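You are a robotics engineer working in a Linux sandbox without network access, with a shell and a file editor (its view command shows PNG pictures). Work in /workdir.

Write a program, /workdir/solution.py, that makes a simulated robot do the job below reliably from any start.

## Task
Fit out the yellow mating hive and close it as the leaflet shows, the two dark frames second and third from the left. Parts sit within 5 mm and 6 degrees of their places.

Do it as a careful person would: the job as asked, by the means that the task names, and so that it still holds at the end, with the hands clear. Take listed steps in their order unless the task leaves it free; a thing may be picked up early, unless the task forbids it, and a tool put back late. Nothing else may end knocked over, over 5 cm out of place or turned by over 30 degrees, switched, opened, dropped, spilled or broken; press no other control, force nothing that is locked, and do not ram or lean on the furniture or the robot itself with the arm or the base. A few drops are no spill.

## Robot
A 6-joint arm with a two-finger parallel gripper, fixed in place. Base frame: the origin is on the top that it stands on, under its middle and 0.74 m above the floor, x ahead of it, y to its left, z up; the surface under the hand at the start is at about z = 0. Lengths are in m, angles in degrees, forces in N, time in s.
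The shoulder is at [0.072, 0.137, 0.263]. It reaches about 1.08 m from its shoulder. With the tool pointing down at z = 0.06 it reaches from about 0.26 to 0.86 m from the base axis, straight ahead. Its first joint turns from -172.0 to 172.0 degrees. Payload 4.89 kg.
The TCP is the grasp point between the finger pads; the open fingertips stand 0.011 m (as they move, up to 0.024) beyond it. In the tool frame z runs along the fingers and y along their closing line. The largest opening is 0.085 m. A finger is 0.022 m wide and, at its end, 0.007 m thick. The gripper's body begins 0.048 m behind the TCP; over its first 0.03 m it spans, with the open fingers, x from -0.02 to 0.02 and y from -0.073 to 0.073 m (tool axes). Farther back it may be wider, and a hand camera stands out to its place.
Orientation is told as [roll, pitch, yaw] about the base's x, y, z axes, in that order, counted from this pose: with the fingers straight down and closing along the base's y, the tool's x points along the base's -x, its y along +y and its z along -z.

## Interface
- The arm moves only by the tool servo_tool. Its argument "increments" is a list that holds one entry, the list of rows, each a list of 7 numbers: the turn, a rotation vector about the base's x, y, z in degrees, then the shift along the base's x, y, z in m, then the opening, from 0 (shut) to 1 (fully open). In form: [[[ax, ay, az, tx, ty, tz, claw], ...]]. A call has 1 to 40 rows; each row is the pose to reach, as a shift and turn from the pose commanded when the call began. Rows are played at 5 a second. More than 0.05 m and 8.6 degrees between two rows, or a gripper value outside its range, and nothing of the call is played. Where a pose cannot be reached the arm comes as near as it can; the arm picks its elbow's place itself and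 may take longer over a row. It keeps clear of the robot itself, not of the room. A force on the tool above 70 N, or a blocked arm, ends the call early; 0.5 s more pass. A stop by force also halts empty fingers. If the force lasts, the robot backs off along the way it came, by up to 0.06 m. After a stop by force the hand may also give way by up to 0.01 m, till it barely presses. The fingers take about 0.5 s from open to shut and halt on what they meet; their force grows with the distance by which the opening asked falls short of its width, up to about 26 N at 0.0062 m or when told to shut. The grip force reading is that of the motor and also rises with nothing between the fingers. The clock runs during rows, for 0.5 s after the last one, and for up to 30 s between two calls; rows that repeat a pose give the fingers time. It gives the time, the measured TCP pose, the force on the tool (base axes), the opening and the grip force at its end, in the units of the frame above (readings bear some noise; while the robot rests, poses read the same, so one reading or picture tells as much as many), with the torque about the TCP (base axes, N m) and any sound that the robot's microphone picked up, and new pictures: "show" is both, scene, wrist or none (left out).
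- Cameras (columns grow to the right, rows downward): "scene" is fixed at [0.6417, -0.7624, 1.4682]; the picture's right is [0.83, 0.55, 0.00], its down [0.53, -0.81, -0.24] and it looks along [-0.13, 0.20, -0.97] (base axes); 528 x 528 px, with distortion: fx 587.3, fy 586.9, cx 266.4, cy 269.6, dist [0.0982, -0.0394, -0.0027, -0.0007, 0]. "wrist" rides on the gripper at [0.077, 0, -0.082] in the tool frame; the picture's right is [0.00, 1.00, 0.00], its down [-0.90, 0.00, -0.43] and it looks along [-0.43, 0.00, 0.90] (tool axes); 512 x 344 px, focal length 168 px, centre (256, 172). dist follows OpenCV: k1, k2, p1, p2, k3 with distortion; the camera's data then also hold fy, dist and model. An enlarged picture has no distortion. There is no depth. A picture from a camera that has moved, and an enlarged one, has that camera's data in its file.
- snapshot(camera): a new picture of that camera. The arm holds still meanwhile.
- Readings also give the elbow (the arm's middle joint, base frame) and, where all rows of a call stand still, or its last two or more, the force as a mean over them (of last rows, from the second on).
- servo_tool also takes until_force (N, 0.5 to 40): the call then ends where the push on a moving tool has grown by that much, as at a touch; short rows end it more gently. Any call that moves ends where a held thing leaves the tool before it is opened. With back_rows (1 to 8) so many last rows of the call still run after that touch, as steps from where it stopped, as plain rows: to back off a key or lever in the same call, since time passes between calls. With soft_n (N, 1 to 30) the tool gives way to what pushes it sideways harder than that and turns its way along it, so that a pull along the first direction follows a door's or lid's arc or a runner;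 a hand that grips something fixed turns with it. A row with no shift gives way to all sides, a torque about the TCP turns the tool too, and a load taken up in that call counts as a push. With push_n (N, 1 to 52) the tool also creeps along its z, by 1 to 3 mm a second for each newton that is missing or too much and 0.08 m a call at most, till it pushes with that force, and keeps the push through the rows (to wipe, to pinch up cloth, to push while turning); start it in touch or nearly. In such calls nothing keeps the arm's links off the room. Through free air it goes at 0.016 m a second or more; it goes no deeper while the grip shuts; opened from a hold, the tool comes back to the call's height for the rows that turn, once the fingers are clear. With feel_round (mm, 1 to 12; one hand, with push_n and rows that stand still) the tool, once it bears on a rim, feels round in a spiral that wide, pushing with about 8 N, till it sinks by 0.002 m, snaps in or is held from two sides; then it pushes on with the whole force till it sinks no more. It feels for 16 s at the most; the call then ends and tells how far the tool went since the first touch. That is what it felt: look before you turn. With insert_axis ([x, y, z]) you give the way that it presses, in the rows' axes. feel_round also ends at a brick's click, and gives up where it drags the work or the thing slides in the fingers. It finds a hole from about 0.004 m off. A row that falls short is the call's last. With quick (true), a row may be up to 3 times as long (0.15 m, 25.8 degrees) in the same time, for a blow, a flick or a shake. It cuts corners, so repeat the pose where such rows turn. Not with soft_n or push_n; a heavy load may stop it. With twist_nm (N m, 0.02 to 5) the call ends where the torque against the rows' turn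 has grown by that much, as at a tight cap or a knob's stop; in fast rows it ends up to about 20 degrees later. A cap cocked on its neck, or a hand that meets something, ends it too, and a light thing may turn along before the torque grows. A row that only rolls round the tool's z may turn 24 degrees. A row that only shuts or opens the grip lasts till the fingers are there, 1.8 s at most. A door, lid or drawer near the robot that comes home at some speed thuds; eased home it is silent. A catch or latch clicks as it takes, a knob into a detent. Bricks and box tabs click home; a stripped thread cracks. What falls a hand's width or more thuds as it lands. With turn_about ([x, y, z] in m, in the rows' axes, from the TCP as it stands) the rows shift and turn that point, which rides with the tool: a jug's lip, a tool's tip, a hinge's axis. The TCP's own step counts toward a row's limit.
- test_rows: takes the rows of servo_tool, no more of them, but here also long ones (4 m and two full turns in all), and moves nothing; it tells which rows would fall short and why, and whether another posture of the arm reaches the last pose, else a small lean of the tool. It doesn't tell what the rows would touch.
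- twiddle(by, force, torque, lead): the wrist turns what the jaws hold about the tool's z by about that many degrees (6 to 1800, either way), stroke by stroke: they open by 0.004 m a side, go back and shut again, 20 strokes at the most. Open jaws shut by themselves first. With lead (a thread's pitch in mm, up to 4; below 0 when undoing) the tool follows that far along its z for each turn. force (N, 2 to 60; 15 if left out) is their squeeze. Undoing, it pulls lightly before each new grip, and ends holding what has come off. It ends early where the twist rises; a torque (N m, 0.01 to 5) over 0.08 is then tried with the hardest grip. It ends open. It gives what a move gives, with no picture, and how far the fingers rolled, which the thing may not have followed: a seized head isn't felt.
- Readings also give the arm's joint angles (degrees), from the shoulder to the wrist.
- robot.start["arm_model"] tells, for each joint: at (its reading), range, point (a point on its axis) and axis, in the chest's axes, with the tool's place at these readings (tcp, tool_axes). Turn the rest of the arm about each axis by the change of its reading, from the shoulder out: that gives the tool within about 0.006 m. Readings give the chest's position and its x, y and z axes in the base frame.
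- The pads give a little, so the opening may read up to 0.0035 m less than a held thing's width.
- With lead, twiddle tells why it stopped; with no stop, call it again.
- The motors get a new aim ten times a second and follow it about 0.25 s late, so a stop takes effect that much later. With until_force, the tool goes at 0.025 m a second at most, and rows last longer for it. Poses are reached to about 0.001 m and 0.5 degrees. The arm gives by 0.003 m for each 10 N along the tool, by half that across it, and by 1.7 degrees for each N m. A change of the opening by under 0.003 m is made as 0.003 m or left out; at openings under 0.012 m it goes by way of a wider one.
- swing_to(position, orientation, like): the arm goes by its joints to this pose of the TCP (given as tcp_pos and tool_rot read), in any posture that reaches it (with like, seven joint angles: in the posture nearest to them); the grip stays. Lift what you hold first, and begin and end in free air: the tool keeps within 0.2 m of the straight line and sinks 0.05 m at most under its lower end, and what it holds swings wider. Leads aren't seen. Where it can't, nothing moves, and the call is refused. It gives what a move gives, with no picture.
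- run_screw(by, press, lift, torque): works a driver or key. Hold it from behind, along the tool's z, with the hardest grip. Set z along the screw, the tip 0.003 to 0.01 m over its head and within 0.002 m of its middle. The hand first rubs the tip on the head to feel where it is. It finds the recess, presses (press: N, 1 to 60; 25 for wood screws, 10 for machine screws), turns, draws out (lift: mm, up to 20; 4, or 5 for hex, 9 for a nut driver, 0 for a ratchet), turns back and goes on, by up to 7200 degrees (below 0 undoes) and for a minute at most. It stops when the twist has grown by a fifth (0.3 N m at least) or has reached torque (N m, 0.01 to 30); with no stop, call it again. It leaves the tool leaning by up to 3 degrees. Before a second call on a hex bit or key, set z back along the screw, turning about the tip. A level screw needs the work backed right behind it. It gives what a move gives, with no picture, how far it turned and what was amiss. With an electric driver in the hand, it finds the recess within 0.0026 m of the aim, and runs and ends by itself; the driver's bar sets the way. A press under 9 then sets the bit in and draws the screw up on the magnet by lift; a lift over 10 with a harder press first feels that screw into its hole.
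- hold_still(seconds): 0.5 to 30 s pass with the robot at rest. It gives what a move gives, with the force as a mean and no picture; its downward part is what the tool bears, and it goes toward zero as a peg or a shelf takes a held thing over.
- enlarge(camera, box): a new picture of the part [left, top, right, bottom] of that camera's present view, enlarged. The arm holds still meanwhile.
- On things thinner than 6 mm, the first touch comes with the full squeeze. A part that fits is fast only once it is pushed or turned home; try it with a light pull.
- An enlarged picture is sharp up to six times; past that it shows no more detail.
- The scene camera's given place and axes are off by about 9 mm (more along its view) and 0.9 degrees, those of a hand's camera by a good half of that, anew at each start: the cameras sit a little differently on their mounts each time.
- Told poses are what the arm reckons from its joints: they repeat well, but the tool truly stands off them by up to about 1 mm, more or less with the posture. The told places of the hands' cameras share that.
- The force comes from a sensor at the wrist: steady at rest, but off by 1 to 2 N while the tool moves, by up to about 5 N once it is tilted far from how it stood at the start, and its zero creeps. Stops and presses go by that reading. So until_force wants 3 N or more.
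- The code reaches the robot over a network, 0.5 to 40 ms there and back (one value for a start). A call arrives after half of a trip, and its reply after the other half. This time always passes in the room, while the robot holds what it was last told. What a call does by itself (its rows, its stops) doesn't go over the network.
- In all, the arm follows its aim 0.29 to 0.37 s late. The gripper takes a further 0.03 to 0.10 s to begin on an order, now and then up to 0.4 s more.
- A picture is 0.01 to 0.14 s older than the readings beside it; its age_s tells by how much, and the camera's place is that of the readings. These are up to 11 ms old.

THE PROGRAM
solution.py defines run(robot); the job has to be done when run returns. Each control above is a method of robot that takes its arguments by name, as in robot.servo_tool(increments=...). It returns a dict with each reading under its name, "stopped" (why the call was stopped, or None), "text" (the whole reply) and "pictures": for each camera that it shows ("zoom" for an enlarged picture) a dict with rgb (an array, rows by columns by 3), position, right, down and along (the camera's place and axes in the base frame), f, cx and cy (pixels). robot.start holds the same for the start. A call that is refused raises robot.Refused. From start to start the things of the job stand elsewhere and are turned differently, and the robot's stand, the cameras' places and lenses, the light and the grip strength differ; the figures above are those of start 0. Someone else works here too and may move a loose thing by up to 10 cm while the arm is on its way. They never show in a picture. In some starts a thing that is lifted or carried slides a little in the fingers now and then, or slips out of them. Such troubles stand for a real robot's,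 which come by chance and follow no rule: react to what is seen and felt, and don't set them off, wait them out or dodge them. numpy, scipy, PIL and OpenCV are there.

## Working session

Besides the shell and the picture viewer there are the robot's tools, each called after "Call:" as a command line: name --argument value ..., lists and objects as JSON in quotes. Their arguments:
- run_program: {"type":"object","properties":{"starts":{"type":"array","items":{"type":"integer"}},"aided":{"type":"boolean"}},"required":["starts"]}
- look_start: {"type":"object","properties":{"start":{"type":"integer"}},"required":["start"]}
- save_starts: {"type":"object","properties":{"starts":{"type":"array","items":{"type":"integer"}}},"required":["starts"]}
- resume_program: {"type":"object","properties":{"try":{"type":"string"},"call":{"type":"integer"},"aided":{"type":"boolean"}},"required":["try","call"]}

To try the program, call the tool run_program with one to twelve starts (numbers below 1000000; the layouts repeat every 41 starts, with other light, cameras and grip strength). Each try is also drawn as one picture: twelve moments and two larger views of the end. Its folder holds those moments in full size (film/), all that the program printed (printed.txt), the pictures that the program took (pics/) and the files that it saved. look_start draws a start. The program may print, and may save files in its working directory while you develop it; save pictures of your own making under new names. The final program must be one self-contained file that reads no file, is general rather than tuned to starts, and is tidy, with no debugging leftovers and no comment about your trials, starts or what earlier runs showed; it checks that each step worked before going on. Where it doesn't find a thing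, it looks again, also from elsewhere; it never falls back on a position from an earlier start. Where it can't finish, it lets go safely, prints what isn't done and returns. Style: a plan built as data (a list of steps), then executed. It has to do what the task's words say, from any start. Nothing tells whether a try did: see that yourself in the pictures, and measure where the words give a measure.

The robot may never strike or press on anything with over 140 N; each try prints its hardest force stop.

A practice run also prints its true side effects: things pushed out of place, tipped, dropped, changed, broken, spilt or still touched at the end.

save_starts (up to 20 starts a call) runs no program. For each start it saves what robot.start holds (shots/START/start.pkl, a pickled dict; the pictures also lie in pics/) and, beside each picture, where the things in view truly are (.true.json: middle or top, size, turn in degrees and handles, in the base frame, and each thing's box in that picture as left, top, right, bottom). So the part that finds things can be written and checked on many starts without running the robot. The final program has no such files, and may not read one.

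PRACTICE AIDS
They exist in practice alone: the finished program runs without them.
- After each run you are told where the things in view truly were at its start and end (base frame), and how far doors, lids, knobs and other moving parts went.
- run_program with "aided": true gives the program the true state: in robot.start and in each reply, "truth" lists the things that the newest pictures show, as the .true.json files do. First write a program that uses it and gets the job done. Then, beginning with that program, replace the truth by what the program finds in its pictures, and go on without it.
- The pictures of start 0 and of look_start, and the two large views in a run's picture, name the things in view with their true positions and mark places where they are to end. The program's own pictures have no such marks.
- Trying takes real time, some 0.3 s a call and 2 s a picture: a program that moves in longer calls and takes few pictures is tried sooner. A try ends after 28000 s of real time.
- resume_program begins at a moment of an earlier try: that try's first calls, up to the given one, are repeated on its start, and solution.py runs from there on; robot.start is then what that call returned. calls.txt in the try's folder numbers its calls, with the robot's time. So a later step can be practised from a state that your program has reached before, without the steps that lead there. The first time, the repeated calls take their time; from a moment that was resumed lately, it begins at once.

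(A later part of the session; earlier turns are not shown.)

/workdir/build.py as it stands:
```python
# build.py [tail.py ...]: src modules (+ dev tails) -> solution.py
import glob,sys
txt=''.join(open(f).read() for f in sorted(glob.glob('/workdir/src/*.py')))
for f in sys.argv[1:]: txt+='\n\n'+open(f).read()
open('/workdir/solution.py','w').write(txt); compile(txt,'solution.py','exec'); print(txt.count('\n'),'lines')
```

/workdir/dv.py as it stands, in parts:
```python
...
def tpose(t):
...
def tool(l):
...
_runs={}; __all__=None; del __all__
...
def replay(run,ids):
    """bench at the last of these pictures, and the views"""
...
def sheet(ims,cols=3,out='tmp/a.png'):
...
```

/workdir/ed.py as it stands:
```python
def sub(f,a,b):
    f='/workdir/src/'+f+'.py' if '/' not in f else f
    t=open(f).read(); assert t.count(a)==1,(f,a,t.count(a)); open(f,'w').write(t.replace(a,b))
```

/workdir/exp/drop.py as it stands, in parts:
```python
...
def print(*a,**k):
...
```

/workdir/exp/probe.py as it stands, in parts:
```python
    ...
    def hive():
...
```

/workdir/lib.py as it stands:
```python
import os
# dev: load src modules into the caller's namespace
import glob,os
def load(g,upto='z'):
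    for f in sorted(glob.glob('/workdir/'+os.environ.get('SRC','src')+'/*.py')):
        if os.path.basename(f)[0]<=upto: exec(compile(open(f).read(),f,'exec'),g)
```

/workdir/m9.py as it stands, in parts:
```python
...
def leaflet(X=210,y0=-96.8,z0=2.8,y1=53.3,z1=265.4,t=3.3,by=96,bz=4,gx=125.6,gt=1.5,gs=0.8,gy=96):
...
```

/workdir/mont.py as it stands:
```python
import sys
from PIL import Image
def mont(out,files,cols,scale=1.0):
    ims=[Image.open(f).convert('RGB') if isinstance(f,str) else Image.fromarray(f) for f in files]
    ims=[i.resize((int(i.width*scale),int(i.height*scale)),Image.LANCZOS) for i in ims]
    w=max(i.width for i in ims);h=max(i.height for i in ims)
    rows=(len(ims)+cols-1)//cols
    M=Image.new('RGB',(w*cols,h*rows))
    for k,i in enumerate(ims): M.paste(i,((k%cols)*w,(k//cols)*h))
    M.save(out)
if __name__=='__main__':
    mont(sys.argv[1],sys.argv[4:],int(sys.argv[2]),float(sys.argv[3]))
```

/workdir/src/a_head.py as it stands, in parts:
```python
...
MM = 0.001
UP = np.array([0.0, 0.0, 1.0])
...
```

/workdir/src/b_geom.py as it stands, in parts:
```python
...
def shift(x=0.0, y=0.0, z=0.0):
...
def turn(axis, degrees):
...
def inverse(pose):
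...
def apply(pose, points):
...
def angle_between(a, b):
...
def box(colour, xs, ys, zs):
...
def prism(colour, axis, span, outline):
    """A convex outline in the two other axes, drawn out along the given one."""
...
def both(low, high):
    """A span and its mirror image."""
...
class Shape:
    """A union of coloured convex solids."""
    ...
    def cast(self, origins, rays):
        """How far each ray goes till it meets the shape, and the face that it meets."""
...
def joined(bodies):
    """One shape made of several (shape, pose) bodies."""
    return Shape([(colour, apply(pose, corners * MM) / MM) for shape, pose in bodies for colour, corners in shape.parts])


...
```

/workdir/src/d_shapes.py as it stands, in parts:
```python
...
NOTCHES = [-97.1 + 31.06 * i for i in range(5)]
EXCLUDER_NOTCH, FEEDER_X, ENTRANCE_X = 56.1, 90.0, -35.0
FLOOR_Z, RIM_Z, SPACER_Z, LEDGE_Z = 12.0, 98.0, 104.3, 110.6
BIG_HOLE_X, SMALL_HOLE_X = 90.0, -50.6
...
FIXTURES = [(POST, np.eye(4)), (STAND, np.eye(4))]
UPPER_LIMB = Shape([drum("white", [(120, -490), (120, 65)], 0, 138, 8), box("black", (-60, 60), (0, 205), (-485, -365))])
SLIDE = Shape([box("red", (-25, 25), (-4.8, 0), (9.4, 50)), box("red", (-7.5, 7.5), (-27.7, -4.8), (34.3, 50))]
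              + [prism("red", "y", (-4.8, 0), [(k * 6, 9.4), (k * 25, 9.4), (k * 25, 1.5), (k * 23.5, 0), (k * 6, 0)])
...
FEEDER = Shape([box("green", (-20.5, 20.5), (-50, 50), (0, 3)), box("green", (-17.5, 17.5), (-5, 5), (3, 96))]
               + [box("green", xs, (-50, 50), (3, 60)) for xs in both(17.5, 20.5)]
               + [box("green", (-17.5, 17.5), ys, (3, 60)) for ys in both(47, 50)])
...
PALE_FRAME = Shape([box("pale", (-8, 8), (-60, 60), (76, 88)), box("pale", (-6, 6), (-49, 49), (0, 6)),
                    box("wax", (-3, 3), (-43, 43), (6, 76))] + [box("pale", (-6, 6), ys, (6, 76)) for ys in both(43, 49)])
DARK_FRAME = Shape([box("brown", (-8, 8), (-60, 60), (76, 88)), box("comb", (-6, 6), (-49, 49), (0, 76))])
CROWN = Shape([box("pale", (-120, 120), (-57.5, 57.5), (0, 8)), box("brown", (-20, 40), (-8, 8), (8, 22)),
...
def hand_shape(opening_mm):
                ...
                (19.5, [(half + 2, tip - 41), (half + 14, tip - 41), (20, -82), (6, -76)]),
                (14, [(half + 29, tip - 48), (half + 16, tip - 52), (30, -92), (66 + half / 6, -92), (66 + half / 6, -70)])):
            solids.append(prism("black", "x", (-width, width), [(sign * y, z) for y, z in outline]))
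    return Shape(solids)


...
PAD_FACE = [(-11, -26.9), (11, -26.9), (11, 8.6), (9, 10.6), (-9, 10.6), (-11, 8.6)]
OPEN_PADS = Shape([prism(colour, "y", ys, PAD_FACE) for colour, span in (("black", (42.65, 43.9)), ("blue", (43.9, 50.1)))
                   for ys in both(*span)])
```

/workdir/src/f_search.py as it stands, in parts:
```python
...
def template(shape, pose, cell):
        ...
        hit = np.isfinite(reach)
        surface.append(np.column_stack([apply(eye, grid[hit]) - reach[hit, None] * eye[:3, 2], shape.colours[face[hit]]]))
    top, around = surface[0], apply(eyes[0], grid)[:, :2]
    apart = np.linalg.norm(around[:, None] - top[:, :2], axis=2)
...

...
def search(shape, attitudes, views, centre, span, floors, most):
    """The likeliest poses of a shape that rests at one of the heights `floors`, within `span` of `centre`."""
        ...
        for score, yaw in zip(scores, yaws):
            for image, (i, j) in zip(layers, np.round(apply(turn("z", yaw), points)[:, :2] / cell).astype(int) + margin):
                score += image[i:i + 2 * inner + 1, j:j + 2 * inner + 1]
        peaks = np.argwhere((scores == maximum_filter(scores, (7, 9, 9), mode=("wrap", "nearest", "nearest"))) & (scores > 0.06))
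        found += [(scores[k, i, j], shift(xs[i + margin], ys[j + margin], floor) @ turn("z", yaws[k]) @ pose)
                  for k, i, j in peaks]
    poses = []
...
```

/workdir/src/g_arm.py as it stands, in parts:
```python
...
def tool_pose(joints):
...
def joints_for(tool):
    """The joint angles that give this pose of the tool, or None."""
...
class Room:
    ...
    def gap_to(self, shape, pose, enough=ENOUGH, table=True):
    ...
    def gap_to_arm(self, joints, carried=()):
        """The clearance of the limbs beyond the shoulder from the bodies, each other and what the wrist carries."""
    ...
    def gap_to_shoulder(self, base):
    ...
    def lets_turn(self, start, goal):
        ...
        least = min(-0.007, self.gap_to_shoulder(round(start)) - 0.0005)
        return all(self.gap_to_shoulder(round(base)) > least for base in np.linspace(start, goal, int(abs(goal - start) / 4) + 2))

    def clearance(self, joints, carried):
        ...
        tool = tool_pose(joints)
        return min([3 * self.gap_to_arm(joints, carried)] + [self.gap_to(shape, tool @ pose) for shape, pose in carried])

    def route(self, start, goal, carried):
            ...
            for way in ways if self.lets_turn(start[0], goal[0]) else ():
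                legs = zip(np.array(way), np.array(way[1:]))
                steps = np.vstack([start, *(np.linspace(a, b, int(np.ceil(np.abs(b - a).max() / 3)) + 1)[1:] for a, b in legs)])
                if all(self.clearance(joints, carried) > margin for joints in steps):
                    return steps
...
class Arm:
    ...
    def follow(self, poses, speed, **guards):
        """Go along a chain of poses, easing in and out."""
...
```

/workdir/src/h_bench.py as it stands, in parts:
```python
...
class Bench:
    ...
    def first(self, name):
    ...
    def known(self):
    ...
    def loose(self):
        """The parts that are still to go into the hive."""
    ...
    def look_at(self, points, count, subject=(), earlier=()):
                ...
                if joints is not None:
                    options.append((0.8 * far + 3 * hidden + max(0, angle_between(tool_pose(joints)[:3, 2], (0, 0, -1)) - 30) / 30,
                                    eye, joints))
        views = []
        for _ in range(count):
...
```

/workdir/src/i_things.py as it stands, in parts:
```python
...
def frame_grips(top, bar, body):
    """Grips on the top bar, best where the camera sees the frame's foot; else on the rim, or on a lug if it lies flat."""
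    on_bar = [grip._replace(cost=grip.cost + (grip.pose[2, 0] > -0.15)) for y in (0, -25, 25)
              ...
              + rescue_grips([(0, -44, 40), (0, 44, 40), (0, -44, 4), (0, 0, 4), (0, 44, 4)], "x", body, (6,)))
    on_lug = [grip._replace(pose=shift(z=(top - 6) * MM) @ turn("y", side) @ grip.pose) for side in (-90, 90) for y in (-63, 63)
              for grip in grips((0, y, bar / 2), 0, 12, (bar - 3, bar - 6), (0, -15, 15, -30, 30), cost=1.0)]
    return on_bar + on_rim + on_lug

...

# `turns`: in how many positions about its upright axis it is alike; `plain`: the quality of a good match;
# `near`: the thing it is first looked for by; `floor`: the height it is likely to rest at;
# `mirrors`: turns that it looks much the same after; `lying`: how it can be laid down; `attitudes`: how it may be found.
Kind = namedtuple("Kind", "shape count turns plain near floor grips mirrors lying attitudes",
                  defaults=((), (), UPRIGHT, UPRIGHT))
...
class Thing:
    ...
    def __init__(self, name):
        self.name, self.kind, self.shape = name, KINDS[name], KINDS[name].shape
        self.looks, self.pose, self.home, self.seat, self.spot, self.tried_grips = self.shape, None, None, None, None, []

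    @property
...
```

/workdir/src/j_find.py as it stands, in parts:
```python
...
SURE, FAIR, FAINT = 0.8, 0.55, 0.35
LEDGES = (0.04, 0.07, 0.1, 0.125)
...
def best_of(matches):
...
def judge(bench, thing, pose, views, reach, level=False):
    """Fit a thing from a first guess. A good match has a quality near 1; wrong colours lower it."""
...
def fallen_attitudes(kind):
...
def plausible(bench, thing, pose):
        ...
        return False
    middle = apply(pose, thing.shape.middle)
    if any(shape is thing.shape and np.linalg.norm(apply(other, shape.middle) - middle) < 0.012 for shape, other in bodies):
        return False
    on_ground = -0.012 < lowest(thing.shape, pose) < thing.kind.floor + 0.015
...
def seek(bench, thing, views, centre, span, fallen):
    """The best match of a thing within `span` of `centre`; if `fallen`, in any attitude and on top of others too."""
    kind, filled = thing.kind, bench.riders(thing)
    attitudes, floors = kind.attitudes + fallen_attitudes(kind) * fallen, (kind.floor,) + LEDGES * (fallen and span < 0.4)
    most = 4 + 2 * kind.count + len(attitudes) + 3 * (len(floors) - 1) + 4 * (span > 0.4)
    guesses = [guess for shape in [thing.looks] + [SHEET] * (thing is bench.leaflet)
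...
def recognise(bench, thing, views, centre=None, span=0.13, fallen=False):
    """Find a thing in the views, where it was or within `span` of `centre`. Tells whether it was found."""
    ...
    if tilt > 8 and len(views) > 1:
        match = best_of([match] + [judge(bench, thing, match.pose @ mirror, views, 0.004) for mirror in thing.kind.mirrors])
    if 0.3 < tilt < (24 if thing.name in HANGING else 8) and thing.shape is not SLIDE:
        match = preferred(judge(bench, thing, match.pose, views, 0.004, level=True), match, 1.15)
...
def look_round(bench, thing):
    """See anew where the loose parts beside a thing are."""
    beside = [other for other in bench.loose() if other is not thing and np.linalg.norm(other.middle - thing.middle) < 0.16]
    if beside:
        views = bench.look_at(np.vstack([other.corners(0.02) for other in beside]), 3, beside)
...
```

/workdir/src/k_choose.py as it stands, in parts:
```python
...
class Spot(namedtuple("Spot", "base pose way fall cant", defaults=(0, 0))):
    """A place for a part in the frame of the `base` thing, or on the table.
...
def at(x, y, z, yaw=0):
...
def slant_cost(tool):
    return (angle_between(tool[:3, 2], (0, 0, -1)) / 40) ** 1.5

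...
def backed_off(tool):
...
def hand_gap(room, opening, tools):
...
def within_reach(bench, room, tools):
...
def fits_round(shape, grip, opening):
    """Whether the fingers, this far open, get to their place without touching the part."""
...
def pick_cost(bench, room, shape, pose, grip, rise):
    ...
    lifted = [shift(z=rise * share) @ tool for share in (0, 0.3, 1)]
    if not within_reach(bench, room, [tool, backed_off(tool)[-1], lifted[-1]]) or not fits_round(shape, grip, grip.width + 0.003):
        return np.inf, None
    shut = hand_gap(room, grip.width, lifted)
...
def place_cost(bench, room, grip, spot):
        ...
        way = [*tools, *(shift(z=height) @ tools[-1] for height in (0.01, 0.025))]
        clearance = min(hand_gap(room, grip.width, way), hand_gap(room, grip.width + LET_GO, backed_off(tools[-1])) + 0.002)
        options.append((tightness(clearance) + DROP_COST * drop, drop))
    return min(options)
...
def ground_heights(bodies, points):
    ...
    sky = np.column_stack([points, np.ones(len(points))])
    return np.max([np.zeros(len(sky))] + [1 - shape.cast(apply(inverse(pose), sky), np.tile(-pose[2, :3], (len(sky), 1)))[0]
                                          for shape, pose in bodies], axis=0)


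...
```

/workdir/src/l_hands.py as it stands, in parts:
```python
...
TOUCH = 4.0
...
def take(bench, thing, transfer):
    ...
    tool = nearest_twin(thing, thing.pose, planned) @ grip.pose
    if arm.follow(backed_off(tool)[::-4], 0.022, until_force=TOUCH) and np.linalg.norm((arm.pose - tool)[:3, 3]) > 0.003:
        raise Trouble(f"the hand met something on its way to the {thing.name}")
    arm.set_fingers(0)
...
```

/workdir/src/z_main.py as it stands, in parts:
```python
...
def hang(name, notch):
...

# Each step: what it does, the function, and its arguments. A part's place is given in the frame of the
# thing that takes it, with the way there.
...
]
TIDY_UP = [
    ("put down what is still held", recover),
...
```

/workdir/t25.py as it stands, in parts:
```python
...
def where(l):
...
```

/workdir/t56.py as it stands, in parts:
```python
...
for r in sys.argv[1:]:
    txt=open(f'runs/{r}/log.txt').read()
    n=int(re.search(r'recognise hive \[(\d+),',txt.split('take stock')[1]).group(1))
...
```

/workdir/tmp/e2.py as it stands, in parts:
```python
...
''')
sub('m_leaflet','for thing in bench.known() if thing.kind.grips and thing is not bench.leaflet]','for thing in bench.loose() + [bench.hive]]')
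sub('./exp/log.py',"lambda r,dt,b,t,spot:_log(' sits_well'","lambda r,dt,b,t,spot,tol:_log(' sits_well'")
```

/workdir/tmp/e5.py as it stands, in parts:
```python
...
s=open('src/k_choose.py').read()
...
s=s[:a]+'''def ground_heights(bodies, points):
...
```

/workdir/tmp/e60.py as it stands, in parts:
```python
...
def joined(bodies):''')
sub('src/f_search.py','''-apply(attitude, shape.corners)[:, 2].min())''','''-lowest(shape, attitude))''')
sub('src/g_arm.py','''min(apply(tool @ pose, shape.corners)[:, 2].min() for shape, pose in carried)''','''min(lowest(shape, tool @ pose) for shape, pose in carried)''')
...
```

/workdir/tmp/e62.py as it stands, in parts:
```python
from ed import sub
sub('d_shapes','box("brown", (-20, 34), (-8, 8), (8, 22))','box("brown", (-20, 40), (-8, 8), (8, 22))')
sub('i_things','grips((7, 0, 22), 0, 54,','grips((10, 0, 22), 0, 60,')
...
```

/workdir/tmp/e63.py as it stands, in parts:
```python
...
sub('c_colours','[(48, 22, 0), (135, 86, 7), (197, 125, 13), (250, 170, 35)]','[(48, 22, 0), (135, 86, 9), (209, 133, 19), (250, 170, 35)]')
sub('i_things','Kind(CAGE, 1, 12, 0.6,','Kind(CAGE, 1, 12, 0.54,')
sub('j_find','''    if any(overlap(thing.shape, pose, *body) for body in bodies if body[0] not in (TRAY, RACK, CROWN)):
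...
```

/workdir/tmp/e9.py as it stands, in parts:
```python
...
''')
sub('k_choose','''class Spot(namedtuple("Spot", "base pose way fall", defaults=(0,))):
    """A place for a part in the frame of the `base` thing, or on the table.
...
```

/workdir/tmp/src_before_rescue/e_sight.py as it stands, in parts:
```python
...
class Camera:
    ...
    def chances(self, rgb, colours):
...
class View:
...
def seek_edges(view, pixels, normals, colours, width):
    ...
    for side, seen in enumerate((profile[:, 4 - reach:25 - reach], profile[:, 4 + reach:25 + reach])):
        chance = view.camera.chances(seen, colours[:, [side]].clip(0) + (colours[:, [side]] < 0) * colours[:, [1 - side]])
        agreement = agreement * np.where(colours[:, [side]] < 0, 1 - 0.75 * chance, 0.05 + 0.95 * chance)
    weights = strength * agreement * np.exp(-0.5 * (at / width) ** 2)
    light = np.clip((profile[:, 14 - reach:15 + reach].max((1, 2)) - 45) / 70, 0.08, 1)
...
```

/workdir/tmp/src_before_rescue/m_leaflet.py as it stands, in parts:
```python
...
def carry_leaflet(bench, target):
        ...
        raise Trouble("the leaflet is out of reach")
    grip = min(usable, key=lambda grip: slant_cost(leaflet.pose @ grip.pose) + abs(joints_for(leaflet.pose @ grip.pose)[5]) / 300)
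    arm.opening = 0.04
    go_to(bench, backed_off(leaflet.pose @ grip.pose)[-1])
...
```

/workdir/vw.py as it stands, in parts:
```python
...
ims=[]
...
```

```bash
cd /workdir && cat > tmp/e67.py <<'E'
from ed import sub
sub('b_geom','''    return Shape([(colour, apply(pose, corners * MM) / MM) for shape, pose in bodies for colour, corners in shape.parts])''',
'''    return Shape([(colour, apply(pose, corners * MM) / MM)
                  for shape, pose in bodies for colour, corners in shape.parts])''')
sub('d_shapes','''0, 138, 8), box("black", (-60, 60)''','''0, 138, 8),
                    box("black", (-60, 60)''')
sub('d_shapes','''(6, 76))] + [box("pale", (-6, 6), ys''','''(6, 76))]
                   + [box("pale", (-6, 6), ys''')
sub('d_shapes','''(30, -92), (66 + half / 6, -92)''','''(30, -92),
                      (66 + half / 6, -92)''')
sub('d_shapes','''OPEN_PADS = Shape([prism(colour, "y", ys, PAD_FACE) for colour, span in (("black", (42.65, 43.9)), ("blue", (43.9, 50.1)))
                   for ys in both(*span)])''','''OPEN_PADS = Shape([prism("black", "y", ys, PAD_FACE) for ys in both(42.65, 43.9)]
                  + [prism("blue", "y", ys, PAD_FACE) for ys in both(43.9, 50.1)])''')
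sub('e_sight','''        chance = view.camera.chances(seen, colours[:, [side]].clip(0) + (colours[:, [side]] < 0) * colours[:, [1 - side]])
        agreement = agreement * np.where(colours[:, [side]] < 0, 1 - 0.75 * chance, 0.05 + 0.95 * chance)
''','''        beyond = colours[:, [side]] < 0
        chance = view.camera.chances(seen, np.where(beyond, colours[:, [1 - side]], colours[:, [side]]))
        agreement = agreement * np.where(beyond, 1 - 0.75 * chance, 0.05 + 0.95 * chance)
''')
sub('f_search','''        surface.append(np.column_stack([apply(eye, grid[hit]) - reach[hit, None] * eye[:3, 2], shape.colours[face[hit]]]))
''','''        points = apply(eye, grid[hit]) - reach[hit, None] * eye[:3, 2]
        surface.append(np.column_stack([points, shape.colours[face[hit]]]))
''')
sub('f_search','''            for image, (i, j) in zip(layers, np.round(apply(turn("z", yaw), points)[:, :2] / cell).astype(int) + margin):
''','''            cells = np.round(apply(turn("z", yaw), points)[:, :2] / cell).astype(int) + margin
            for image, (i, j) in zip(layers, cells):
''')
sub('f_search','''        peaks = np.argwhere((scores == maximum_filter(scores, (7, 9, 9), mode=("wrap", "nearest", "nearest"))) & (scores > 0.06))
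''','''        highest = maximum_filter(scores, (7, 9, 9), mode=("wrap", "nearest", "nearest"))
''')
sub('f_search','''                  for k, i, j in peaks]''','''                  for k, i, j in np.argwhere((scores == highest) & (scores > 0.06))]''')
sub('g_arm','''        return all(self.gap_to_shoulder(round(base)) > least for base in np.linspace(start, goal, int(abs(goal - start) / 4) + 2))
''','''        bases = np.linspace(start, goal, int(abs(goal - start) / 4) + 2)
        return all(self.gap_to_shoulder(round(base)) > least for base in bases)
''')
sub('g_arm','''        return min([3 * self.gap_to_arm(joints, carried)] + [self.gap_to(shape, tool @ pose) for shape, pose in carried])
''','''        return min(3 * self.gap_to_arm(joints, carried), *(self.gap_to(shape, tool @ pose) for shape, pose in carried))
''')
sub('g_arm','''                legs = zip(np.array(way), np.array(way[1:]))
                steps = np.vstack([start, *(np.linspace(a, b, int(np.ceil(np.abs(b - a).max() / 3)) + 1)[1:] for a, b in legs)])
''','''                legs = [np.linspace(a, b, int(np.ceil(np.abs(b - a).max() / 3)) + 1)[1:]
                        for a, b in itertools.pairwise(np.array(way))]
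                steps = np.vstack([start, *legs])
''')
sub('h_bench','''                    options.append((0.8 * far + 3 * hidden + max(0, angle_between(tool_pose(joints)[:3, 2], (0, 0, -1)) - 30) / 30,
                                    eye, joints))
''','''                    slant = angle_between(tool_pose(joints)[:3, 2], -UP)
                    options.append((0.8 * far + 3 * hidden + max(0, slant - 30) / 30, eye, joints))
''')
sub('i_things','''"""Grips on the top bar, best where the camera sees the frame's foot; else on the rim, or on a lug if it lies flat."""''',
'''"""Grips on the top bar, best where the camera sees the frame's foot; if it lies flat, on the rim or a lug."""''')
sub('i_things','''@ grip.pose) for side in (-90, 90) for y in (-63, 63)
''','''@ grip.pose)
              for side in (-90, 90) for y in (-63, 63)
''')
sub('i_things','''# `turns`: in how many positions about its upright axis it is alike; `plain`: the quality of a good match;
# `near`: the thing it is first looked for by; `floor`: the height it is likely to rest at;
# `mirrors`: turns that it looks much the same after; `lying`: how it can be laid down; `attitudes`: how it may be found.
''','''# turns: in how many positions about its upright axis it is alike; plain: the quality of a good match;
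# near: the thing it is first looked for by; floor: the height it is likely to rest at;
# mirrors: turns that it looks much the same after; lying: how it can be laid down; attitudes: how it may be found.
''')
sub('i_things','''        self.looks, self.pose, self.home, self.seat, self.spot, self.tried_grips = self.shape, None, None, None, None, []
''','''        self.looks, self.tried_grips = self.shape, []
        self.pose = self.home = self.seat = self.spot = None
''')
sub('j_find','''    middle = apply(pose, thing.shape.middle)
    if any(shape is thing.shape and np.linalg.norm(apply(other, shape.middle) - middle) < 0.012 for shape, other in bodies):
''','''    fellows = [other.middle for other in bench.known() if other.name == thing.name and other is not thing]
    if any(np.linalg.norm(apply(pose, thing.shape.middle) - middle) < 0.012 for middle in fellows):
''')
sub('j_find','''    attitudes, floors = kind.attitudes + fallen_attitudes(kind) * fallen, (kind.floor,) + LEDGES * (fallen and span < 0.4)
''','''    attitudes = kind.attitudes + fallen_attitudes(kind) * fallen
    floors = (kind.floor,) + LEDGES * (fallen and span < 0.4)
''')
sub('j_find','''        match = best_of([match] + [judge(bench, thing, match.pose @ mirror, views, 0.004) for mirror in thing.kind.mirrors])
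''','''        mirrored = [judge(bench, thing, match.pose @ mirror, views, 0.004) for mirror in thing.kind.mirrors]
        match = best_of([match] + mirrored)
''')
sub('j_find','''    beside = [other for other in bench.loose() if other is not thing and np''','''    beside = [other for other in bench.loose()
              if other is not thing and np''')
sub('k_choose','''    if not within_reach(bench, room, [tool, backed_off(tool)[-1], lifted[-1]]) or not fits_round(shape, grip, grip.width + 0.003):
''','''    if not (within_reach(bench, room, [tool, backed_off(tool)[-1], lifted[-1]])
            and fits_round(shape, grip, grip.width + 0.003)):
''')
sub('k_choose','''        clearance = min(hand_gap(room, grip.width, way), hand_gap''','''        clearance = min(hand_gap(room, grip.width, way),
                        hand_gap''')
sub('k_choose','''    return np.max([np.zeros(len(sky))] + [1 - shape.cast(apply(inverse(pose), sky), np.tile(-pose[2, :3], (len(sky), 1)))[0]
                                          for shape, pose in bodies], axis=0)
''','''    depths = [shape.cast(apply(inverse(pose), sky), np.tile(-pose[2, :3], (len(sky), 1)))[0] for shape, pose in bodies]
    return np.maximum(0, 1 - np.min(depths, axis=0))
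''')
sub('l_hands','''    if arm.follow(backed_off(tool)[::-4], 0.022, until_force=TOUCH) and np.linalg.norm((arm.pose - tool)[:3, 3]) > 0.003:
''','''    stopped = arm.follow(backed_off(tool)[::-4], 0.022, until_force=TOUCH)
    if stopped and np.linalg.norm((arm.pose - tool)[:3, 3]) > 0.003:
''')
sub('m_leaflet','''    grip = min(usable, key=lambda grip: slant_cost(leaflet.pose @ grip.pose) + abs(joints_for(leaflet.pose @ grip.pose)[5]) / 300)
''','''    tools = [leaflet.pose @ grip.pose for grip in usable]
    grip = usable[np.argmin([slant_cost(tool) + abs(joints_for(tool)[5]) / 300 for tool in tools])]
''')
sub('k_choose','(angle_between(tool[:3, 2], (0, 0, -1)) / 40)','(angle_between(tool[:3, 2], -UP) / 40)')
t=open('/workdir/src/z_main.py').read()
a=t.index('# Each step:'); b=t.index('TIDY_UP = [')
t=t[:a]+'''# Each step: what it does, the function, and its arguments. A part's place is given as the thing that
# takes it, the pose in that thing's frame and the way there; see Spot.
PLAN = [
    ("find the hive and its parts", survey),
    ("make room for the arm", make_room),
    ("take stock", take_stock),
    ("put the entrance slide in its guides", install, "entrance slide",
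     "hive", at(ENTRANCE_X, -63.6, FLOOR_Z), [(0, -12, 100), (0, -10, 48), (0, -0.4, 42)], 14),
    ("stand the feeder at the right end", install, "feeder",
     "hive", at(FEEDER_X, 0, FLOOR_Z), [(0, 0, 118)]),
    ("put a candy block in the feeder's front half", install, "candy block",
     "feeder", at(0.5, -26, 4), [(0, 0, 115)], 6, -3.3),
    ("put a candy block in the feeder's back half", install, "candy block",
     "feeder", at(0.5, 26, 4), [(0, 0, 115)], 6, -3.3),
    ("see that the feeder has kept its place", inspect),
    ("hang the excluder beside the feeder", *hang("excluder", EXCLUDER_NOTCH)),
    ("hang a dark frame second from the left", *hang("dark frame", NOTCHES[1])),
    ("hang a dark frame third from the left", *hang("dark frame", NOTCHES[2])),
    ("hang a pale frame first from the left", *hang("pale frame", NOTCHES[0])),
    ("hang a pale frame fourth from the left", *hang("pale frame", NOTCHES[3])),
    ("hang a pale frame fifth from the left", *hang("pale frame", NOTCHES[4])),
    ("lay the crown board on, its big hole over the feeder", install, "crown board",
     "hive", at(0, 0, LEDGE_Z + 0.7), [(0, 0, 25)]),
    ("put the cork in the big hole", install, "cork",
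     "crown board", at(BIG_HOLE_X, 0, 2), [(0, 0, 18)]),
    ("hang the queen cage in the small hole", install, "queen cage",
     "crown board", at(SMALL_HOLE_X, 0, -36), [(0, 0, 54)]),
    ("put the roof on", install, "roof",
     "hive", at(0, 0, 98.5), [(0, 0, 50)]),
]
'''+t[b:]
open('/workdir/src/z_main.py','w').write(t)
E
rm -rf tmp/src_old2; cp -r src tmp/src_old2; PYTHONPATH=. python tmp/e67.py && python build.py && awk 'length>120{print FILENAME":"FNR": "$0}' src/*.py; cat mk.sh; for s in tmp/src_old2 src; do python t48.py $s 1 035_start53 035_start1; done; W=330 bash mk.sh "0 1 17" "8 18 22" | tail -12 | cut -c1-200
```

```text
1968 lines
# mk.sh "starts a" "starts b": the mock on two cores
export OMP_NUM_THREADS=1 OPENBLAS_NUM_THREADS=1; M=${M:-mock.py}
(timeout 570 python $M $1 > tmp/m1.txt 2>&1 & timeout 570 python $M $2 > tmp/m2.txt 2>&1; wait); cut -c1-${W:-330} tmp/m1.txt tmp/m2.txt | tail -40
035_start53  cand 0.78/0.38 cork 1.09/1.06 crow 1.22/1.18 dark 1.36/0.96 slid 1.24/1.16 excl 1.55/1.50 feed 1.19/1.07 hive 1.29/0.86 pale 1.30/1.12 cage 0.90/0.75 roof 1.21/1.15 1.5s
035_start1   cand 1.02/0.67 cork 0.88/0.83 crow 1.23/1.22 dark 1.54/1.35 slid 1.23/0.94 excl 1.47/1.45 feed 1.34/1.34 hive 1.39/1.01 leaf 1.14/1.11 pale 1.39/1.15 cage 0.91/0.89 roof 1.20/1.13 1.2s
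035_start53  cand 0.78/0.38 cork 1.09/1.06 crow 1.22/1.18 dark 1.36/0.96 slid 1.24/1.16 excl 1.55/1.50 feed 1.19/1.07 hive 1.29/0.86 pale 1.30/1.12 cage 0.90/0.75 roof 1.21/1.15 1.5s
035_start1   cand 1.02/0.67 cork 0.88/0.83 crow 1.23/1.22 dark 1.54/1.35 slid 1.23/0.94 excl 1.47/1.45 feed 1.34/1.34 hive 1.39/1.01 leaf 1.14/1.11 pale 1.39/1.15 cage 0.91/0.89 roof 1.20/1.13 1.2s
0: L(0,0,-12) ent* 6.5(5,59,o12) exc 4.0(11,11,o7,d4) dar 3.6(31,31,o7) pal 4.2(0,0,o12,d4) pal 4.9(31,31,o12) OK robot 700s calls 222 pics 116 cpu 21s
1: L(40,10,-20) can# 0.0(0,0,o12)42s ent* 3.2(28,30,o12) exc 3.7(11,11,o7) pal 4.2(0,0,o12,d4) L(-34,-23,20) OK robot 779s calls 250 pics 127 cpu 65s
17: L(0,70,8) L(-10,10,-8) ent* 3.7(54,0,o7) exc 3.0(11,11,o7,d4) pal 4.2(0,0,o12,d4) [high 216][high 202]L(11,-79,-0) OK robot 777s calls 251 pics 122 cpu 21s
8: L(0,0,-24) ent* 2.8(1,29,o7) exc 4.0(11,11,o7,d4) pal 4.2(0,0,o12,d4) pal 3.5(31,31,o12) [high 211]L(0,0,24) OK robot 745s calls 237 pics 120 cpu 22s
18: L(90,80,-8) ent* 4.9(8,45,o4) exc 3.0(11,11,o7,d4) pal 4.2(0,0,o12,d4) L(-78,-92,8) OK robot 728s calls 230 pics 120 cpu 25s
22: L(45,60,-12) exc 3.0(11,11,o7,d4) pal 4.3(0,0,o12,d4) L(-32,-68,12) OK robot 707s calls 222 pics 114 cpu 21s
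```

```bash
cd /workdir && grep -h "candy" runs/035_start53/log.txt | cut -c1-180; for r in $(ls runs | grep ^035); do echo $r $(grep -h " recognise \| sits_well " runs/$r/log.txt | sed -n '18,$p' | python -c "
import sys,re
for l in sys.stdin:
    m=re.search(r'(recognise|sits_well) (.*?) (\[[\d, ]+\] )?(True|False) q \[(.*?)\]',l)
    q=[float(x) for x in m.group(5).split()]
    if max(q)<0.8: print(m.group(1)[:3],m.group(2),m.group(3) or '',max(q),';')
"); done
```

```text
  17    27   143  recognise candy block [0, 1, 2, 3, 4, 5, 6, 7] True q [1.31 1.30 1.30 1.12] [785 248 55] err[-2.4 1.8 1.9] dyaw 0.8 tilt 0.0/0.0 4s
  17    27   147  recognise candy block [0, 1, 2, 3, 4, 5, 6, 7] True q [1.14 1.12 1.11 1.07] [755 116 50] err[-0.7 0.3 -2.7] dyaw -85.3 tilt 0.0/0.0 4s
  49   118   249  recognise candy block [16, 17, 18] True q [1.11 1.10] [787 247 52] err[-0.4 1.0 -0.5] dyaw 1.6 tilt 0.0/0.0 0s
  49   118   249  recognise candy block [16, 17, 18] True q [0.86 0.85] [755 118 52] err[-1.2 1.9 -0.9] dyaw -78.5 tilt 0.0/0.0 0s
 118   289   412 STEP 5 put a candy block in the feeder's front half
 118   289   412  > locate candy block
 122   298   419  recognise candy block [43, 44] True q [0.79 0.84 0.80 0.76] [787 246 52] err[-0.3 0.5 -0.8] dyaw 0.9 tilt 0.0/0.0 1s
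 122   298   419  transfer candy block to feeder final cost 1.0 lean 0,0 width 28.4 open 52.4 rise 30 drop 0 grip [-0.0 0.0 104.8] 0s
 122   298   419  > take candy block
 124   301   421  recognise candy block [45] True q [1.17] [787 247 52] err[0.2 1.2 -1.0] dyaw 0.0 tilt 0.1/0.0 0s
 130   314   433  load candy block [46, 47] q [0.67 0.61] moved [-0.5 0.8 0.5] [-0.4 -0.1 0.0] err[0.5 1.1 -1.5] dyaw -0.1 tilt 2.3/2.0
 136   333   450  sits_well candy block True q [0.90] off [0.8] 0.1 err[-0.6 1.1 -0.7] dyaw -0.2 tilt 0.2/0.0
 136   333   450 STEP 6 put a candy block in the feeder's back half
 136   333   450  > locate candy block
 140   340   455  recognise candy block [49, 50] True q [0.38 0.80 0.79 0.71] [755 117 52] err[-0.7 0.8 -0.9] dyaw -0.7 tilt 0.0/0.0 0s
 140   340   455  transfer candy block to feeder final cost 0.6 lean 0,0 width 28.4 open 52.4 rise 30 drop 0 grip [-0.0 0.0 104.8] 0s
 140   340   455  > take candy block
 142   344   458  recognise candy block [51] True q [0.76 0.83 0.83 0.36] [756 117 52] err[-0.1 1.0 -1.1] dyaw -0.1 tilt 0.1/0.0 0s
 148   356   468  load candy block [52, 53] q [0.73 0.71] moved [-1.3 -0.0 0.1] [-0.1 -0.2 -0.0] err[1.3 1.0 -2.0] dyaw -0.2 tilt 2.9/3.0
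 154   374   487  sits_well candy block True q [1.04] off [0.9] 0.0 err[0.5 0.5 -0.8] dyaw 0.0 tilt 0.2/0.0
035_start1 sit feeder 0.67 ; rec feeder [58, 59, 60] 0.62 ;
035_start2 sit feeder 0.7 ; rec feeder [51, 52, 53] 0.69 ; rec feeder [93, 94, 95] 0.75 ; rec queen cage [108, 109] 0.63 ;
035_start26 sit feeder 0.74 ; rec feeder [49, 50, 51] 0.74 ; sit cork 0.72 ;
035_start3 sit feeder 0.74 ; rec candy block [60, 61] 0.71 ; rec feeder [66, 67, 68] 0.74 ; rec cork [111, 112] 0.76 ; rec queen cage [117, 118] 0.79 ;
035_start53 rec feeder [55, 56, 57] 0.66 ; rec queen cage [106, 107] 0.75 ;
035_start57 rec feeder [51, 52, 53] 0.54 ; sit cork 0.73 ;
035_start60 rec excluder [19, 20, 21] 0.63 ; rec feeder [71, 72, 73] 0.63 ;
035_start61 rec feeder [47, 48, 49] 0.38 ; sit cork 0.7 ;
```

```bash
cd /workdir && grep -h -A12 "STEP 7" runs/0{31,35}_*/log.txt | grep "recognise feeder" | cut -c1-170; python vw.py 035_start61 47 48 49 47o 48o 49o
```

```text
 124   314   518  recognise feeder [45, 46, 47] True q [0.53 0.57 0.55 0.55] [525 77 62] err[-0.7 1.2 -0.2] dyaw 0.7 tilt 0.1/0.0 1s
 141   357   585  recognise feeder [49, 50, 51] True q [0.60 0.73 0.73 0.72] [716 -97 57] err[2.1 -0.1 -5.3] dyaw 1.6 tilt 0.1/0.0 1s
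 220   560   855  recognise feeder [80, 81, 82] True q [0.40 0.40 0.40 0.36] [670 -75 61] err[-0.1 0.6 -0.6] dyaw -0.5 tilt 0.1/0.0 1s
 173   428   664  recognise feeder [62, 63, 64] True q [0.60 0.50 0.49 0.05] [609 21 62] err[-1.2 0.5 0.2] dyaw -3.2 tilt 0.1/0.0 0s
 155   375   603  recognise feeder [53, 54, 55] True q [0.57 0.67 0.59 0.10] [538 -71 58] err[-0.5 -2.6 -4.3] dyaw 0.7 tilt 0.2/0.0 1s
 147   380   607  recognise feeder [51, 52, 53] True q [0.46 0.50 0.47 0.07] [620 -85 61] err[-2.2 -3.1 -0.9] dyaw 1.3 tilt 0.2/0.0 1s
 181   478   624  recognise feeder [58, 59, 60] True q [0.62 0.54 0.47 0.47] [623 -88 62] err[0.5 1.0 -0.2] dyaw -0.8 tilt 0.1/0.0 1s
 141   337   464  recognise feeder [51, 52, 53] True q [0.69 0.55 0.53 0.53] [743 31 62] err[-0.1 -1.3 0.1] dyaw -0.6 tilt 0.1/0.0 1s
 141   350   471  recognise feeder [49, 50, 51] True q [0.59 0.74 0.69 0.68] [715 -97 57] err[1.3 0.1 -5.2] dyaw 1.9 tilt 0.1/0.0 0s
 188   449   572  recognise feeder [66, 67, 68] True q [0.74 0.56 0.46 0.12] [561 59 62] err[-0.2 0.1 -0.3] dyaw -0.6 tilt 0.0/0.0 1s
 160   384   496  recognise feeder [55, 56, 57] True q [0.66 0.61 0.55 0.12] [669 -74 61] err[0.2 1.1 -0.5] dyaw 0.3 tilt 0.1/0.0 1s
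 147   366   480  recognise feeder [51, 52, 53] True q [0.54 0.45 0.45 0.04] [477 23 61] err[0.7 0.6 -0.7] dyaw 0.2 tilt 0.2/0.0 0s
 202   494   591  recognise feeder [71, 72, 73] True q [0.63 0.52 0.42 0.11] [496 -73 62] err[-1.3 -0.7 -0.1] dyaw 0.4 tilt 0.2/0.0 1s
 137   338   470  recognise feeder [47, 48, 49] True q [0.38 0.38 0.35 0.08] [521 78 62] err[0.9 0.1 -0.5] dyaw 0.0 tilt 0.0/0.0 0s
```

View /workdir/tmp/a.png

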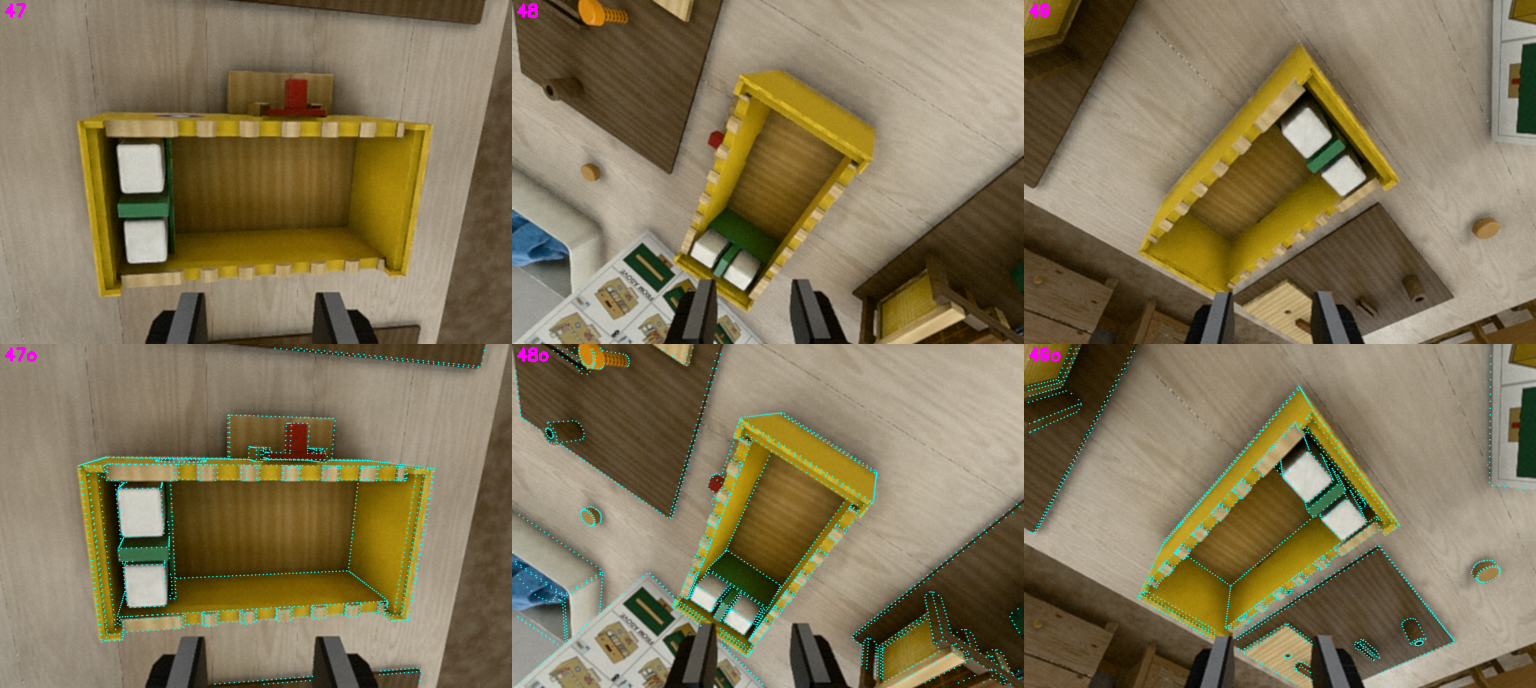

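```bash
cd /workdir && cat > tmp/e68.py <<'E'
from ed import sub
sub('j_find','''    floors = (kind.floor,) + LEDGES * (fallen and span < 0.4)
''','''    floors = (kind.floor if thing.seat is None else thing.pose[2, 3],) + LEDGES * (fallen and span < 0.4)
''')
sub('j_find','''    fair = FAIR if thing.seat is None and bench.load is None else FAINT
''','''    half_hidden = thing.seat is not None or bench.load is not None
    fair, margin = (FAINT, 1.35) if half_hidden else (FAIR, 1.15)
''')
sub('j_find','''1.15 if match.quality > fair else 1)''','''margin if match.quality > fair else 1)''')
E
PYTHONPATH=. python tmp/e68.py; cat > t57.py <<'E'
from dv import *
for r in sys.argv[1:]:
    txt=open(f'runs/{r}/log.txt').read()
    for m in re.finditer(r'look_hive_over.*?recognise (feeder|crown board) \[([\d, ]+)\]',txt,re.S):
        ids=[int(x) for x in m.group(2).split(',')]
        b,V=replay(r,ids); t=b.first(m.group(1))
        if t.seat is None: continue
        recognise(b,b.hive,V); p0=t.pose
        a=judge(b,t,t.pose,V,0.005); s=seek(b,t,V,t.middle,0.04,False); ts=V[-1].truth[t.name]
        e=lambda p:((apply(p,t.shape.middle)-ts[0]['centre'])*1e3).round(1)
        out=[]
        for d in (8,15):
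            t.pose=p0@shift(d*MM); ok=recognise(b,t,V,span=0.04); out.append((ok,e(t.pose)))
        print(r,ids,t.name,'q %.2f'%a.quality,e(a.pose),'seek %.2f'%s.quality,e(s.pose),*out)
    _runs.clear() if 0 else None
E
timeout 570 python t57.py $(ls runs | grep -E "^(035|031)_")
```

```text
031_start24 [45, 46, 47] feeder q 0.53 [-0.7  1.2 -0.2] seek 0.52 [-1.   1.2 -0.3] (True, array([-3.3,  2.4, -0.5])) (True, array([-1. ,  1.2, -0.3]))
031_start24 [99, 100, 101] crown board q 1.06 [ 0.1  1.4 -0.5] seek 1.06 [ 0.2  1.4 -0.6] (True, array([ 0.1,  1.4, -0.5])) (True, array([ 0.2,  1.4, -0.5]))
031_start24 [108, 109, 110] crown board q 1.05 [ 0.3  1.2 -0.2] seek 1.05 [ 0.3  1.2 -0.2] (True, array([ 0.3,  1.2, -0.2])) (True, array([ 0.3,  1.1, -0.2]))
031_start26 [49, 50, 51] feeder q 0.61 [ 0.7  0.1 -1.3] seek 0.59 [ 1.  -0.1 -1.4] (True, array([ 2.3, -1.3, -1.7])) (True, array([ 1. , -0.1, -1.4]))
031_start26 [78, 79, 80] feeder q 0.79 [-1.9  2.2 -0.4] seek 0.23 [-7.8  8.6 -0.4] (True, array([ 0.8, -1.1, -1.3])) (True, array([-2.5,  2.7,  0. ]))
031_start26 [119, 120, 121] feeder q 0.86 [-0.4 -0.3 -1.1] seek 0.73 [-0.  -0.6 -1.2] (True, array([ 1. , -1.6, -1.2])) (True, array([ 2.9, -4. , -1. ]))
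031_start26 [125, 126, 127] feeder q 0.75 [-1.2  0.9 -0.6] seek 0.20 [-3.8  2.7  0.5] (True, array([-1.1,  0.8, -0.6])) (False, array([  9.7, -11.1,  -1. ]))
031_start26 [131, 132, 133] feeder q 0.73 [-1.2  0.3 -0.8] seek 0.86 [-1.   0.  -0.9] (True, array([-1.2,  0.3, -0.8])) (True, array([-1.1,  0.1, -0.8]))
031_start53 [80, 81, 82] feeder q 0.41 [-0.   0.6 -0.6] seek 0.43 [ 0.   0.6 -0.7] (True, array([ 0.2,  0.4, -0.7])) (True, array([-0. ,  0.6, -0.7]))
031_start53 [104, 105, 106] feeder q 0.56 [ 0.3  1.  -0.5] seek 0.14 [-3.6  8.8 -0.5] (True, array([ 0.5,  1. , -0.6])) (False, array([  8.4, -11.8,  -0.9]))
031_start53 [124, 125, 126] feeder q 0.40 [ 0.1  0.7 -1.2] seek 0.42 [ 0.1  0.7 -1.1] (True, array([ 0.1,  0.7, -1.2])) (True, array([ 0.1,  0.7, -1.1]))
031_start53 [132, 133, 134] feeder q 0.58 [ 0.5  1.  -0.9] seek 0.14 [-5.2 11.1 -0.8] (True, array([ 0.6,  1. , -0.7])) (False, array([  8.2, -12.2,  -1.1]))
031_start53 [140, 141, 142] feeder q 0.43 [ 0.9  1.1 -0.8] seek 0.43 [ 0.9  1.  -0.3] (True, array([ 0.9,  1.1, -0.8])) (False, array([  8.1, -11.6,  -0.9]))
031_start54 [48, 49, 50] feeder q 0.88 [-1.1  0.4  0.1] seek 0.05 [  2.5 -12.    0. ] (True, array([-1.1,  0.4,  0.1])) (True, array([-1.1,  0.4,  0. ]))
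031_start54 [62, 63, 64] feeder q 0.60 [-1.2  0.5  0.1] seek 0.61 [-1.2  0.5  0.3] (True, array([-1.5,  0.7,  0.2])) (True, array([-1.2,  0.5,  0.3]))
031_start54 [104, 105, 106] feeder q 0.48 [ 1.5 -1.8 -0.1] seek 0.20 [ 4.6 -5.4 -0. ] (True, array([ 1.8, -2.1,  0. ])) (False, array([-10.8,  11.7,  -0.4]))
031_start55 [53, 54, 55] feeder q 0.58 [-0.3 -1.2 -0.4] seek 0.63 [-0.7 -2.1 -0.9] (True, array([-1.2, -3.4, -0.5])) (True, array([-0.7, -2.1, -0.9]))
031_start55 [83, 84, 85] feeder q 0.88 [0.7 1.1 0. ] seek 0.27 [ 6.1 11.3  0.2] (True, array([ 0.6,  0.8, -0. ])) (False, array([ -7.5, -15.1,  -0.1]))
031_start56 [51, 52, 53] feeder q 0.46 [-2.1 -3.  -0.8] seek 0.51 [-3.  -5.1 -1.2] (True, array([-3.5, -6. , -0.4])) (True, array([-2.1, -2.9, -1.2]))
035_start1 [58, 59, 60] feeder q 0.62 [ 0.5  1.  -0.2] seek 0.67 [ 0.4  0.9 -0.2] (True, array([ 0.5,  0.7, -0.1])) (True, array([ 0.4,  0.9, -0.2]))
035_start2 [51, 52, 53] feeder q 0.69 [-0.1 -1.3  0.1] seek 0.59 [ 0.5 -1.   0.3] (True, array([-0. , -1.3,  0.1])) (True, array([ 0.4, -1. ,  0.3]))
035_start2 [93, 94, 95] feeder q 0.76 [ 0.1 -0.2 -0.3] seek 0.77 [ 0.1 -0.3 -0.2] (True, array([ 0.5, -0.1, -0.4])) (True, array([ 0.1, -0.3, -0.2]))
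035_start2 [111, 112, 113] crown board q 1.12 [ 0.2 -0.6 -0.2] seek 1.11 [ 0.2 -0.5 -0.2] (True, array([ 0.3, -0.5, -0.2])) (True, array([ 0.2, -0.5, -0.2]))
035_start26 [49, 50, 51] feeder q 0.58 [-0.4  0.2 -1.3] seek 0.58 [-0.   0.  -1.5] (True, array([-0. ,  0. , -1.5])) (True, array([-0. , -0. , -1.6]))
035_start3 [48, 49, 50] feeder q 0.94 [-0.2  0.1 -0.3] seek 0.95 [-0.2  0.1 -0.3] (True, array([-0.2,  0.1, -0.3])) (True, array([-0.2,  0.1, -0.3]))
035_start3 [66, 67, 68] feeder q 0.74 [-0.2  0.1 -0.3] seek 0.74 [-0.2  0.1 -0.3] (True, array([ 0.3,  0.6, -0.3])) (True, array([-0.2,  0.1, -0.3]))
035_start53 [55, 56, 57] feeder q 0.66 [ 0.2  1.1 -0.5] seek 0.67 [ 0.2  1.1 -0.5] (True, array([ 0.2,  1.1, -0.5])) (True, array([ 0.2,  1.1, -0.5]))
035_start57 [51, 52, 53] feeder q 0.54 [ 0.7  0.6 -0.7] seek 0.55 [ 0.6  0.5 -0.7] (True, array([ 0.2,  0.1, -0.9])) (True, array([ 0.6,  0.6, -0.8]))
035_start57 [57, 58, 59] feeder q 0.89 [ 0.6  0.7 -0.6] seek 0.89 [ 0.6  0.7 -0.6] (True, array([ 0.6,  0.7, -0.6])) (True, array([ 0.6,  0.7, -0.6]))
035_start57 [122, 123, 124] crown board q 1.13 [ 0.9  0.7 -0.6] seek 0.94 [ 0.9  0.7 -0.4] (True, array([ 0.9,  0.7, -0.6])) (True, array([-7. , -7. , -0.7]))
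035_start60 [71, 72, 73] feeder q 0.63 [-1.3 -0.7 -0.1] seek 0.60 [-1.3 -0.6 -0.1] (True, array([-2. , -0. , -0.3])) (True, array([-1.2, -0.5,  0.2]))
035_start61 [47, 48, 49] feeder q 0.38 [ 0.9  0.1 -0.5] seek 0.40 [ 1.   0.  -0.5] (True, array([ 0.6,  0.3, -0.5])) (True, array([ 1. ,  0.1, -0.4]))
```

```bash
cd /workdir && cat > t58.py <<'E'
from dv import *
ims=[]
for r,ids in (('031_start56',[51,52,53]),('031_start55',[53,54,55])):
    b,V=replay(r,ids); t=b.first('feeder'); recognise(b,b.hive,V)
    T=tpose(V[-1].truth['feeder'][0]); print((inverse(b.hive.pose)@T)[:3,3],(inverse(b.hive.pose)@t.pose)[:3,3],(inverse(b.hive.pose)@judge(b,t,t.pose,V,0.005).pose)[:3,3])
    t.pose=judge(b,t,t.pose,V,0.005).pose
    for v in V:
        v.rgb=(255*(v.rgb/255.)**0.6).astype(np.uint8)
        im=cv2.resize(v.rgb,None,fx=3,fy=3,interpolation=cv2.INTER_CUBIC)
        P=visible_edges(v,FEEDER,t.pose,b.bodies(t))[0]
        for q in v.project(apply(t.pose,P)): cv2.circle(im,tuple(np.round(((q+0.5)*3-0.5)*8).astype(int)),9,(255,0,255),-1,cv2.LINE_AA,3)
        c=(v.project(t.middle)*3).astype(int); im=cv2.copyMakeBorder(im,250,250,250,250,0)
        ims.append(im[c[1]:c[1]+500,c[0]:c[0]+500])
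sheet(ims,3)
E
python t58.py
```

```text
[0.089 0.001 0.012] [ 0.091 -0.     0.012] [0.093 0.    0.011]
[ 0.089 -0.     0.012] [ 0.089 -0.     0.012] [ 0.09  -0.     0.012]
```

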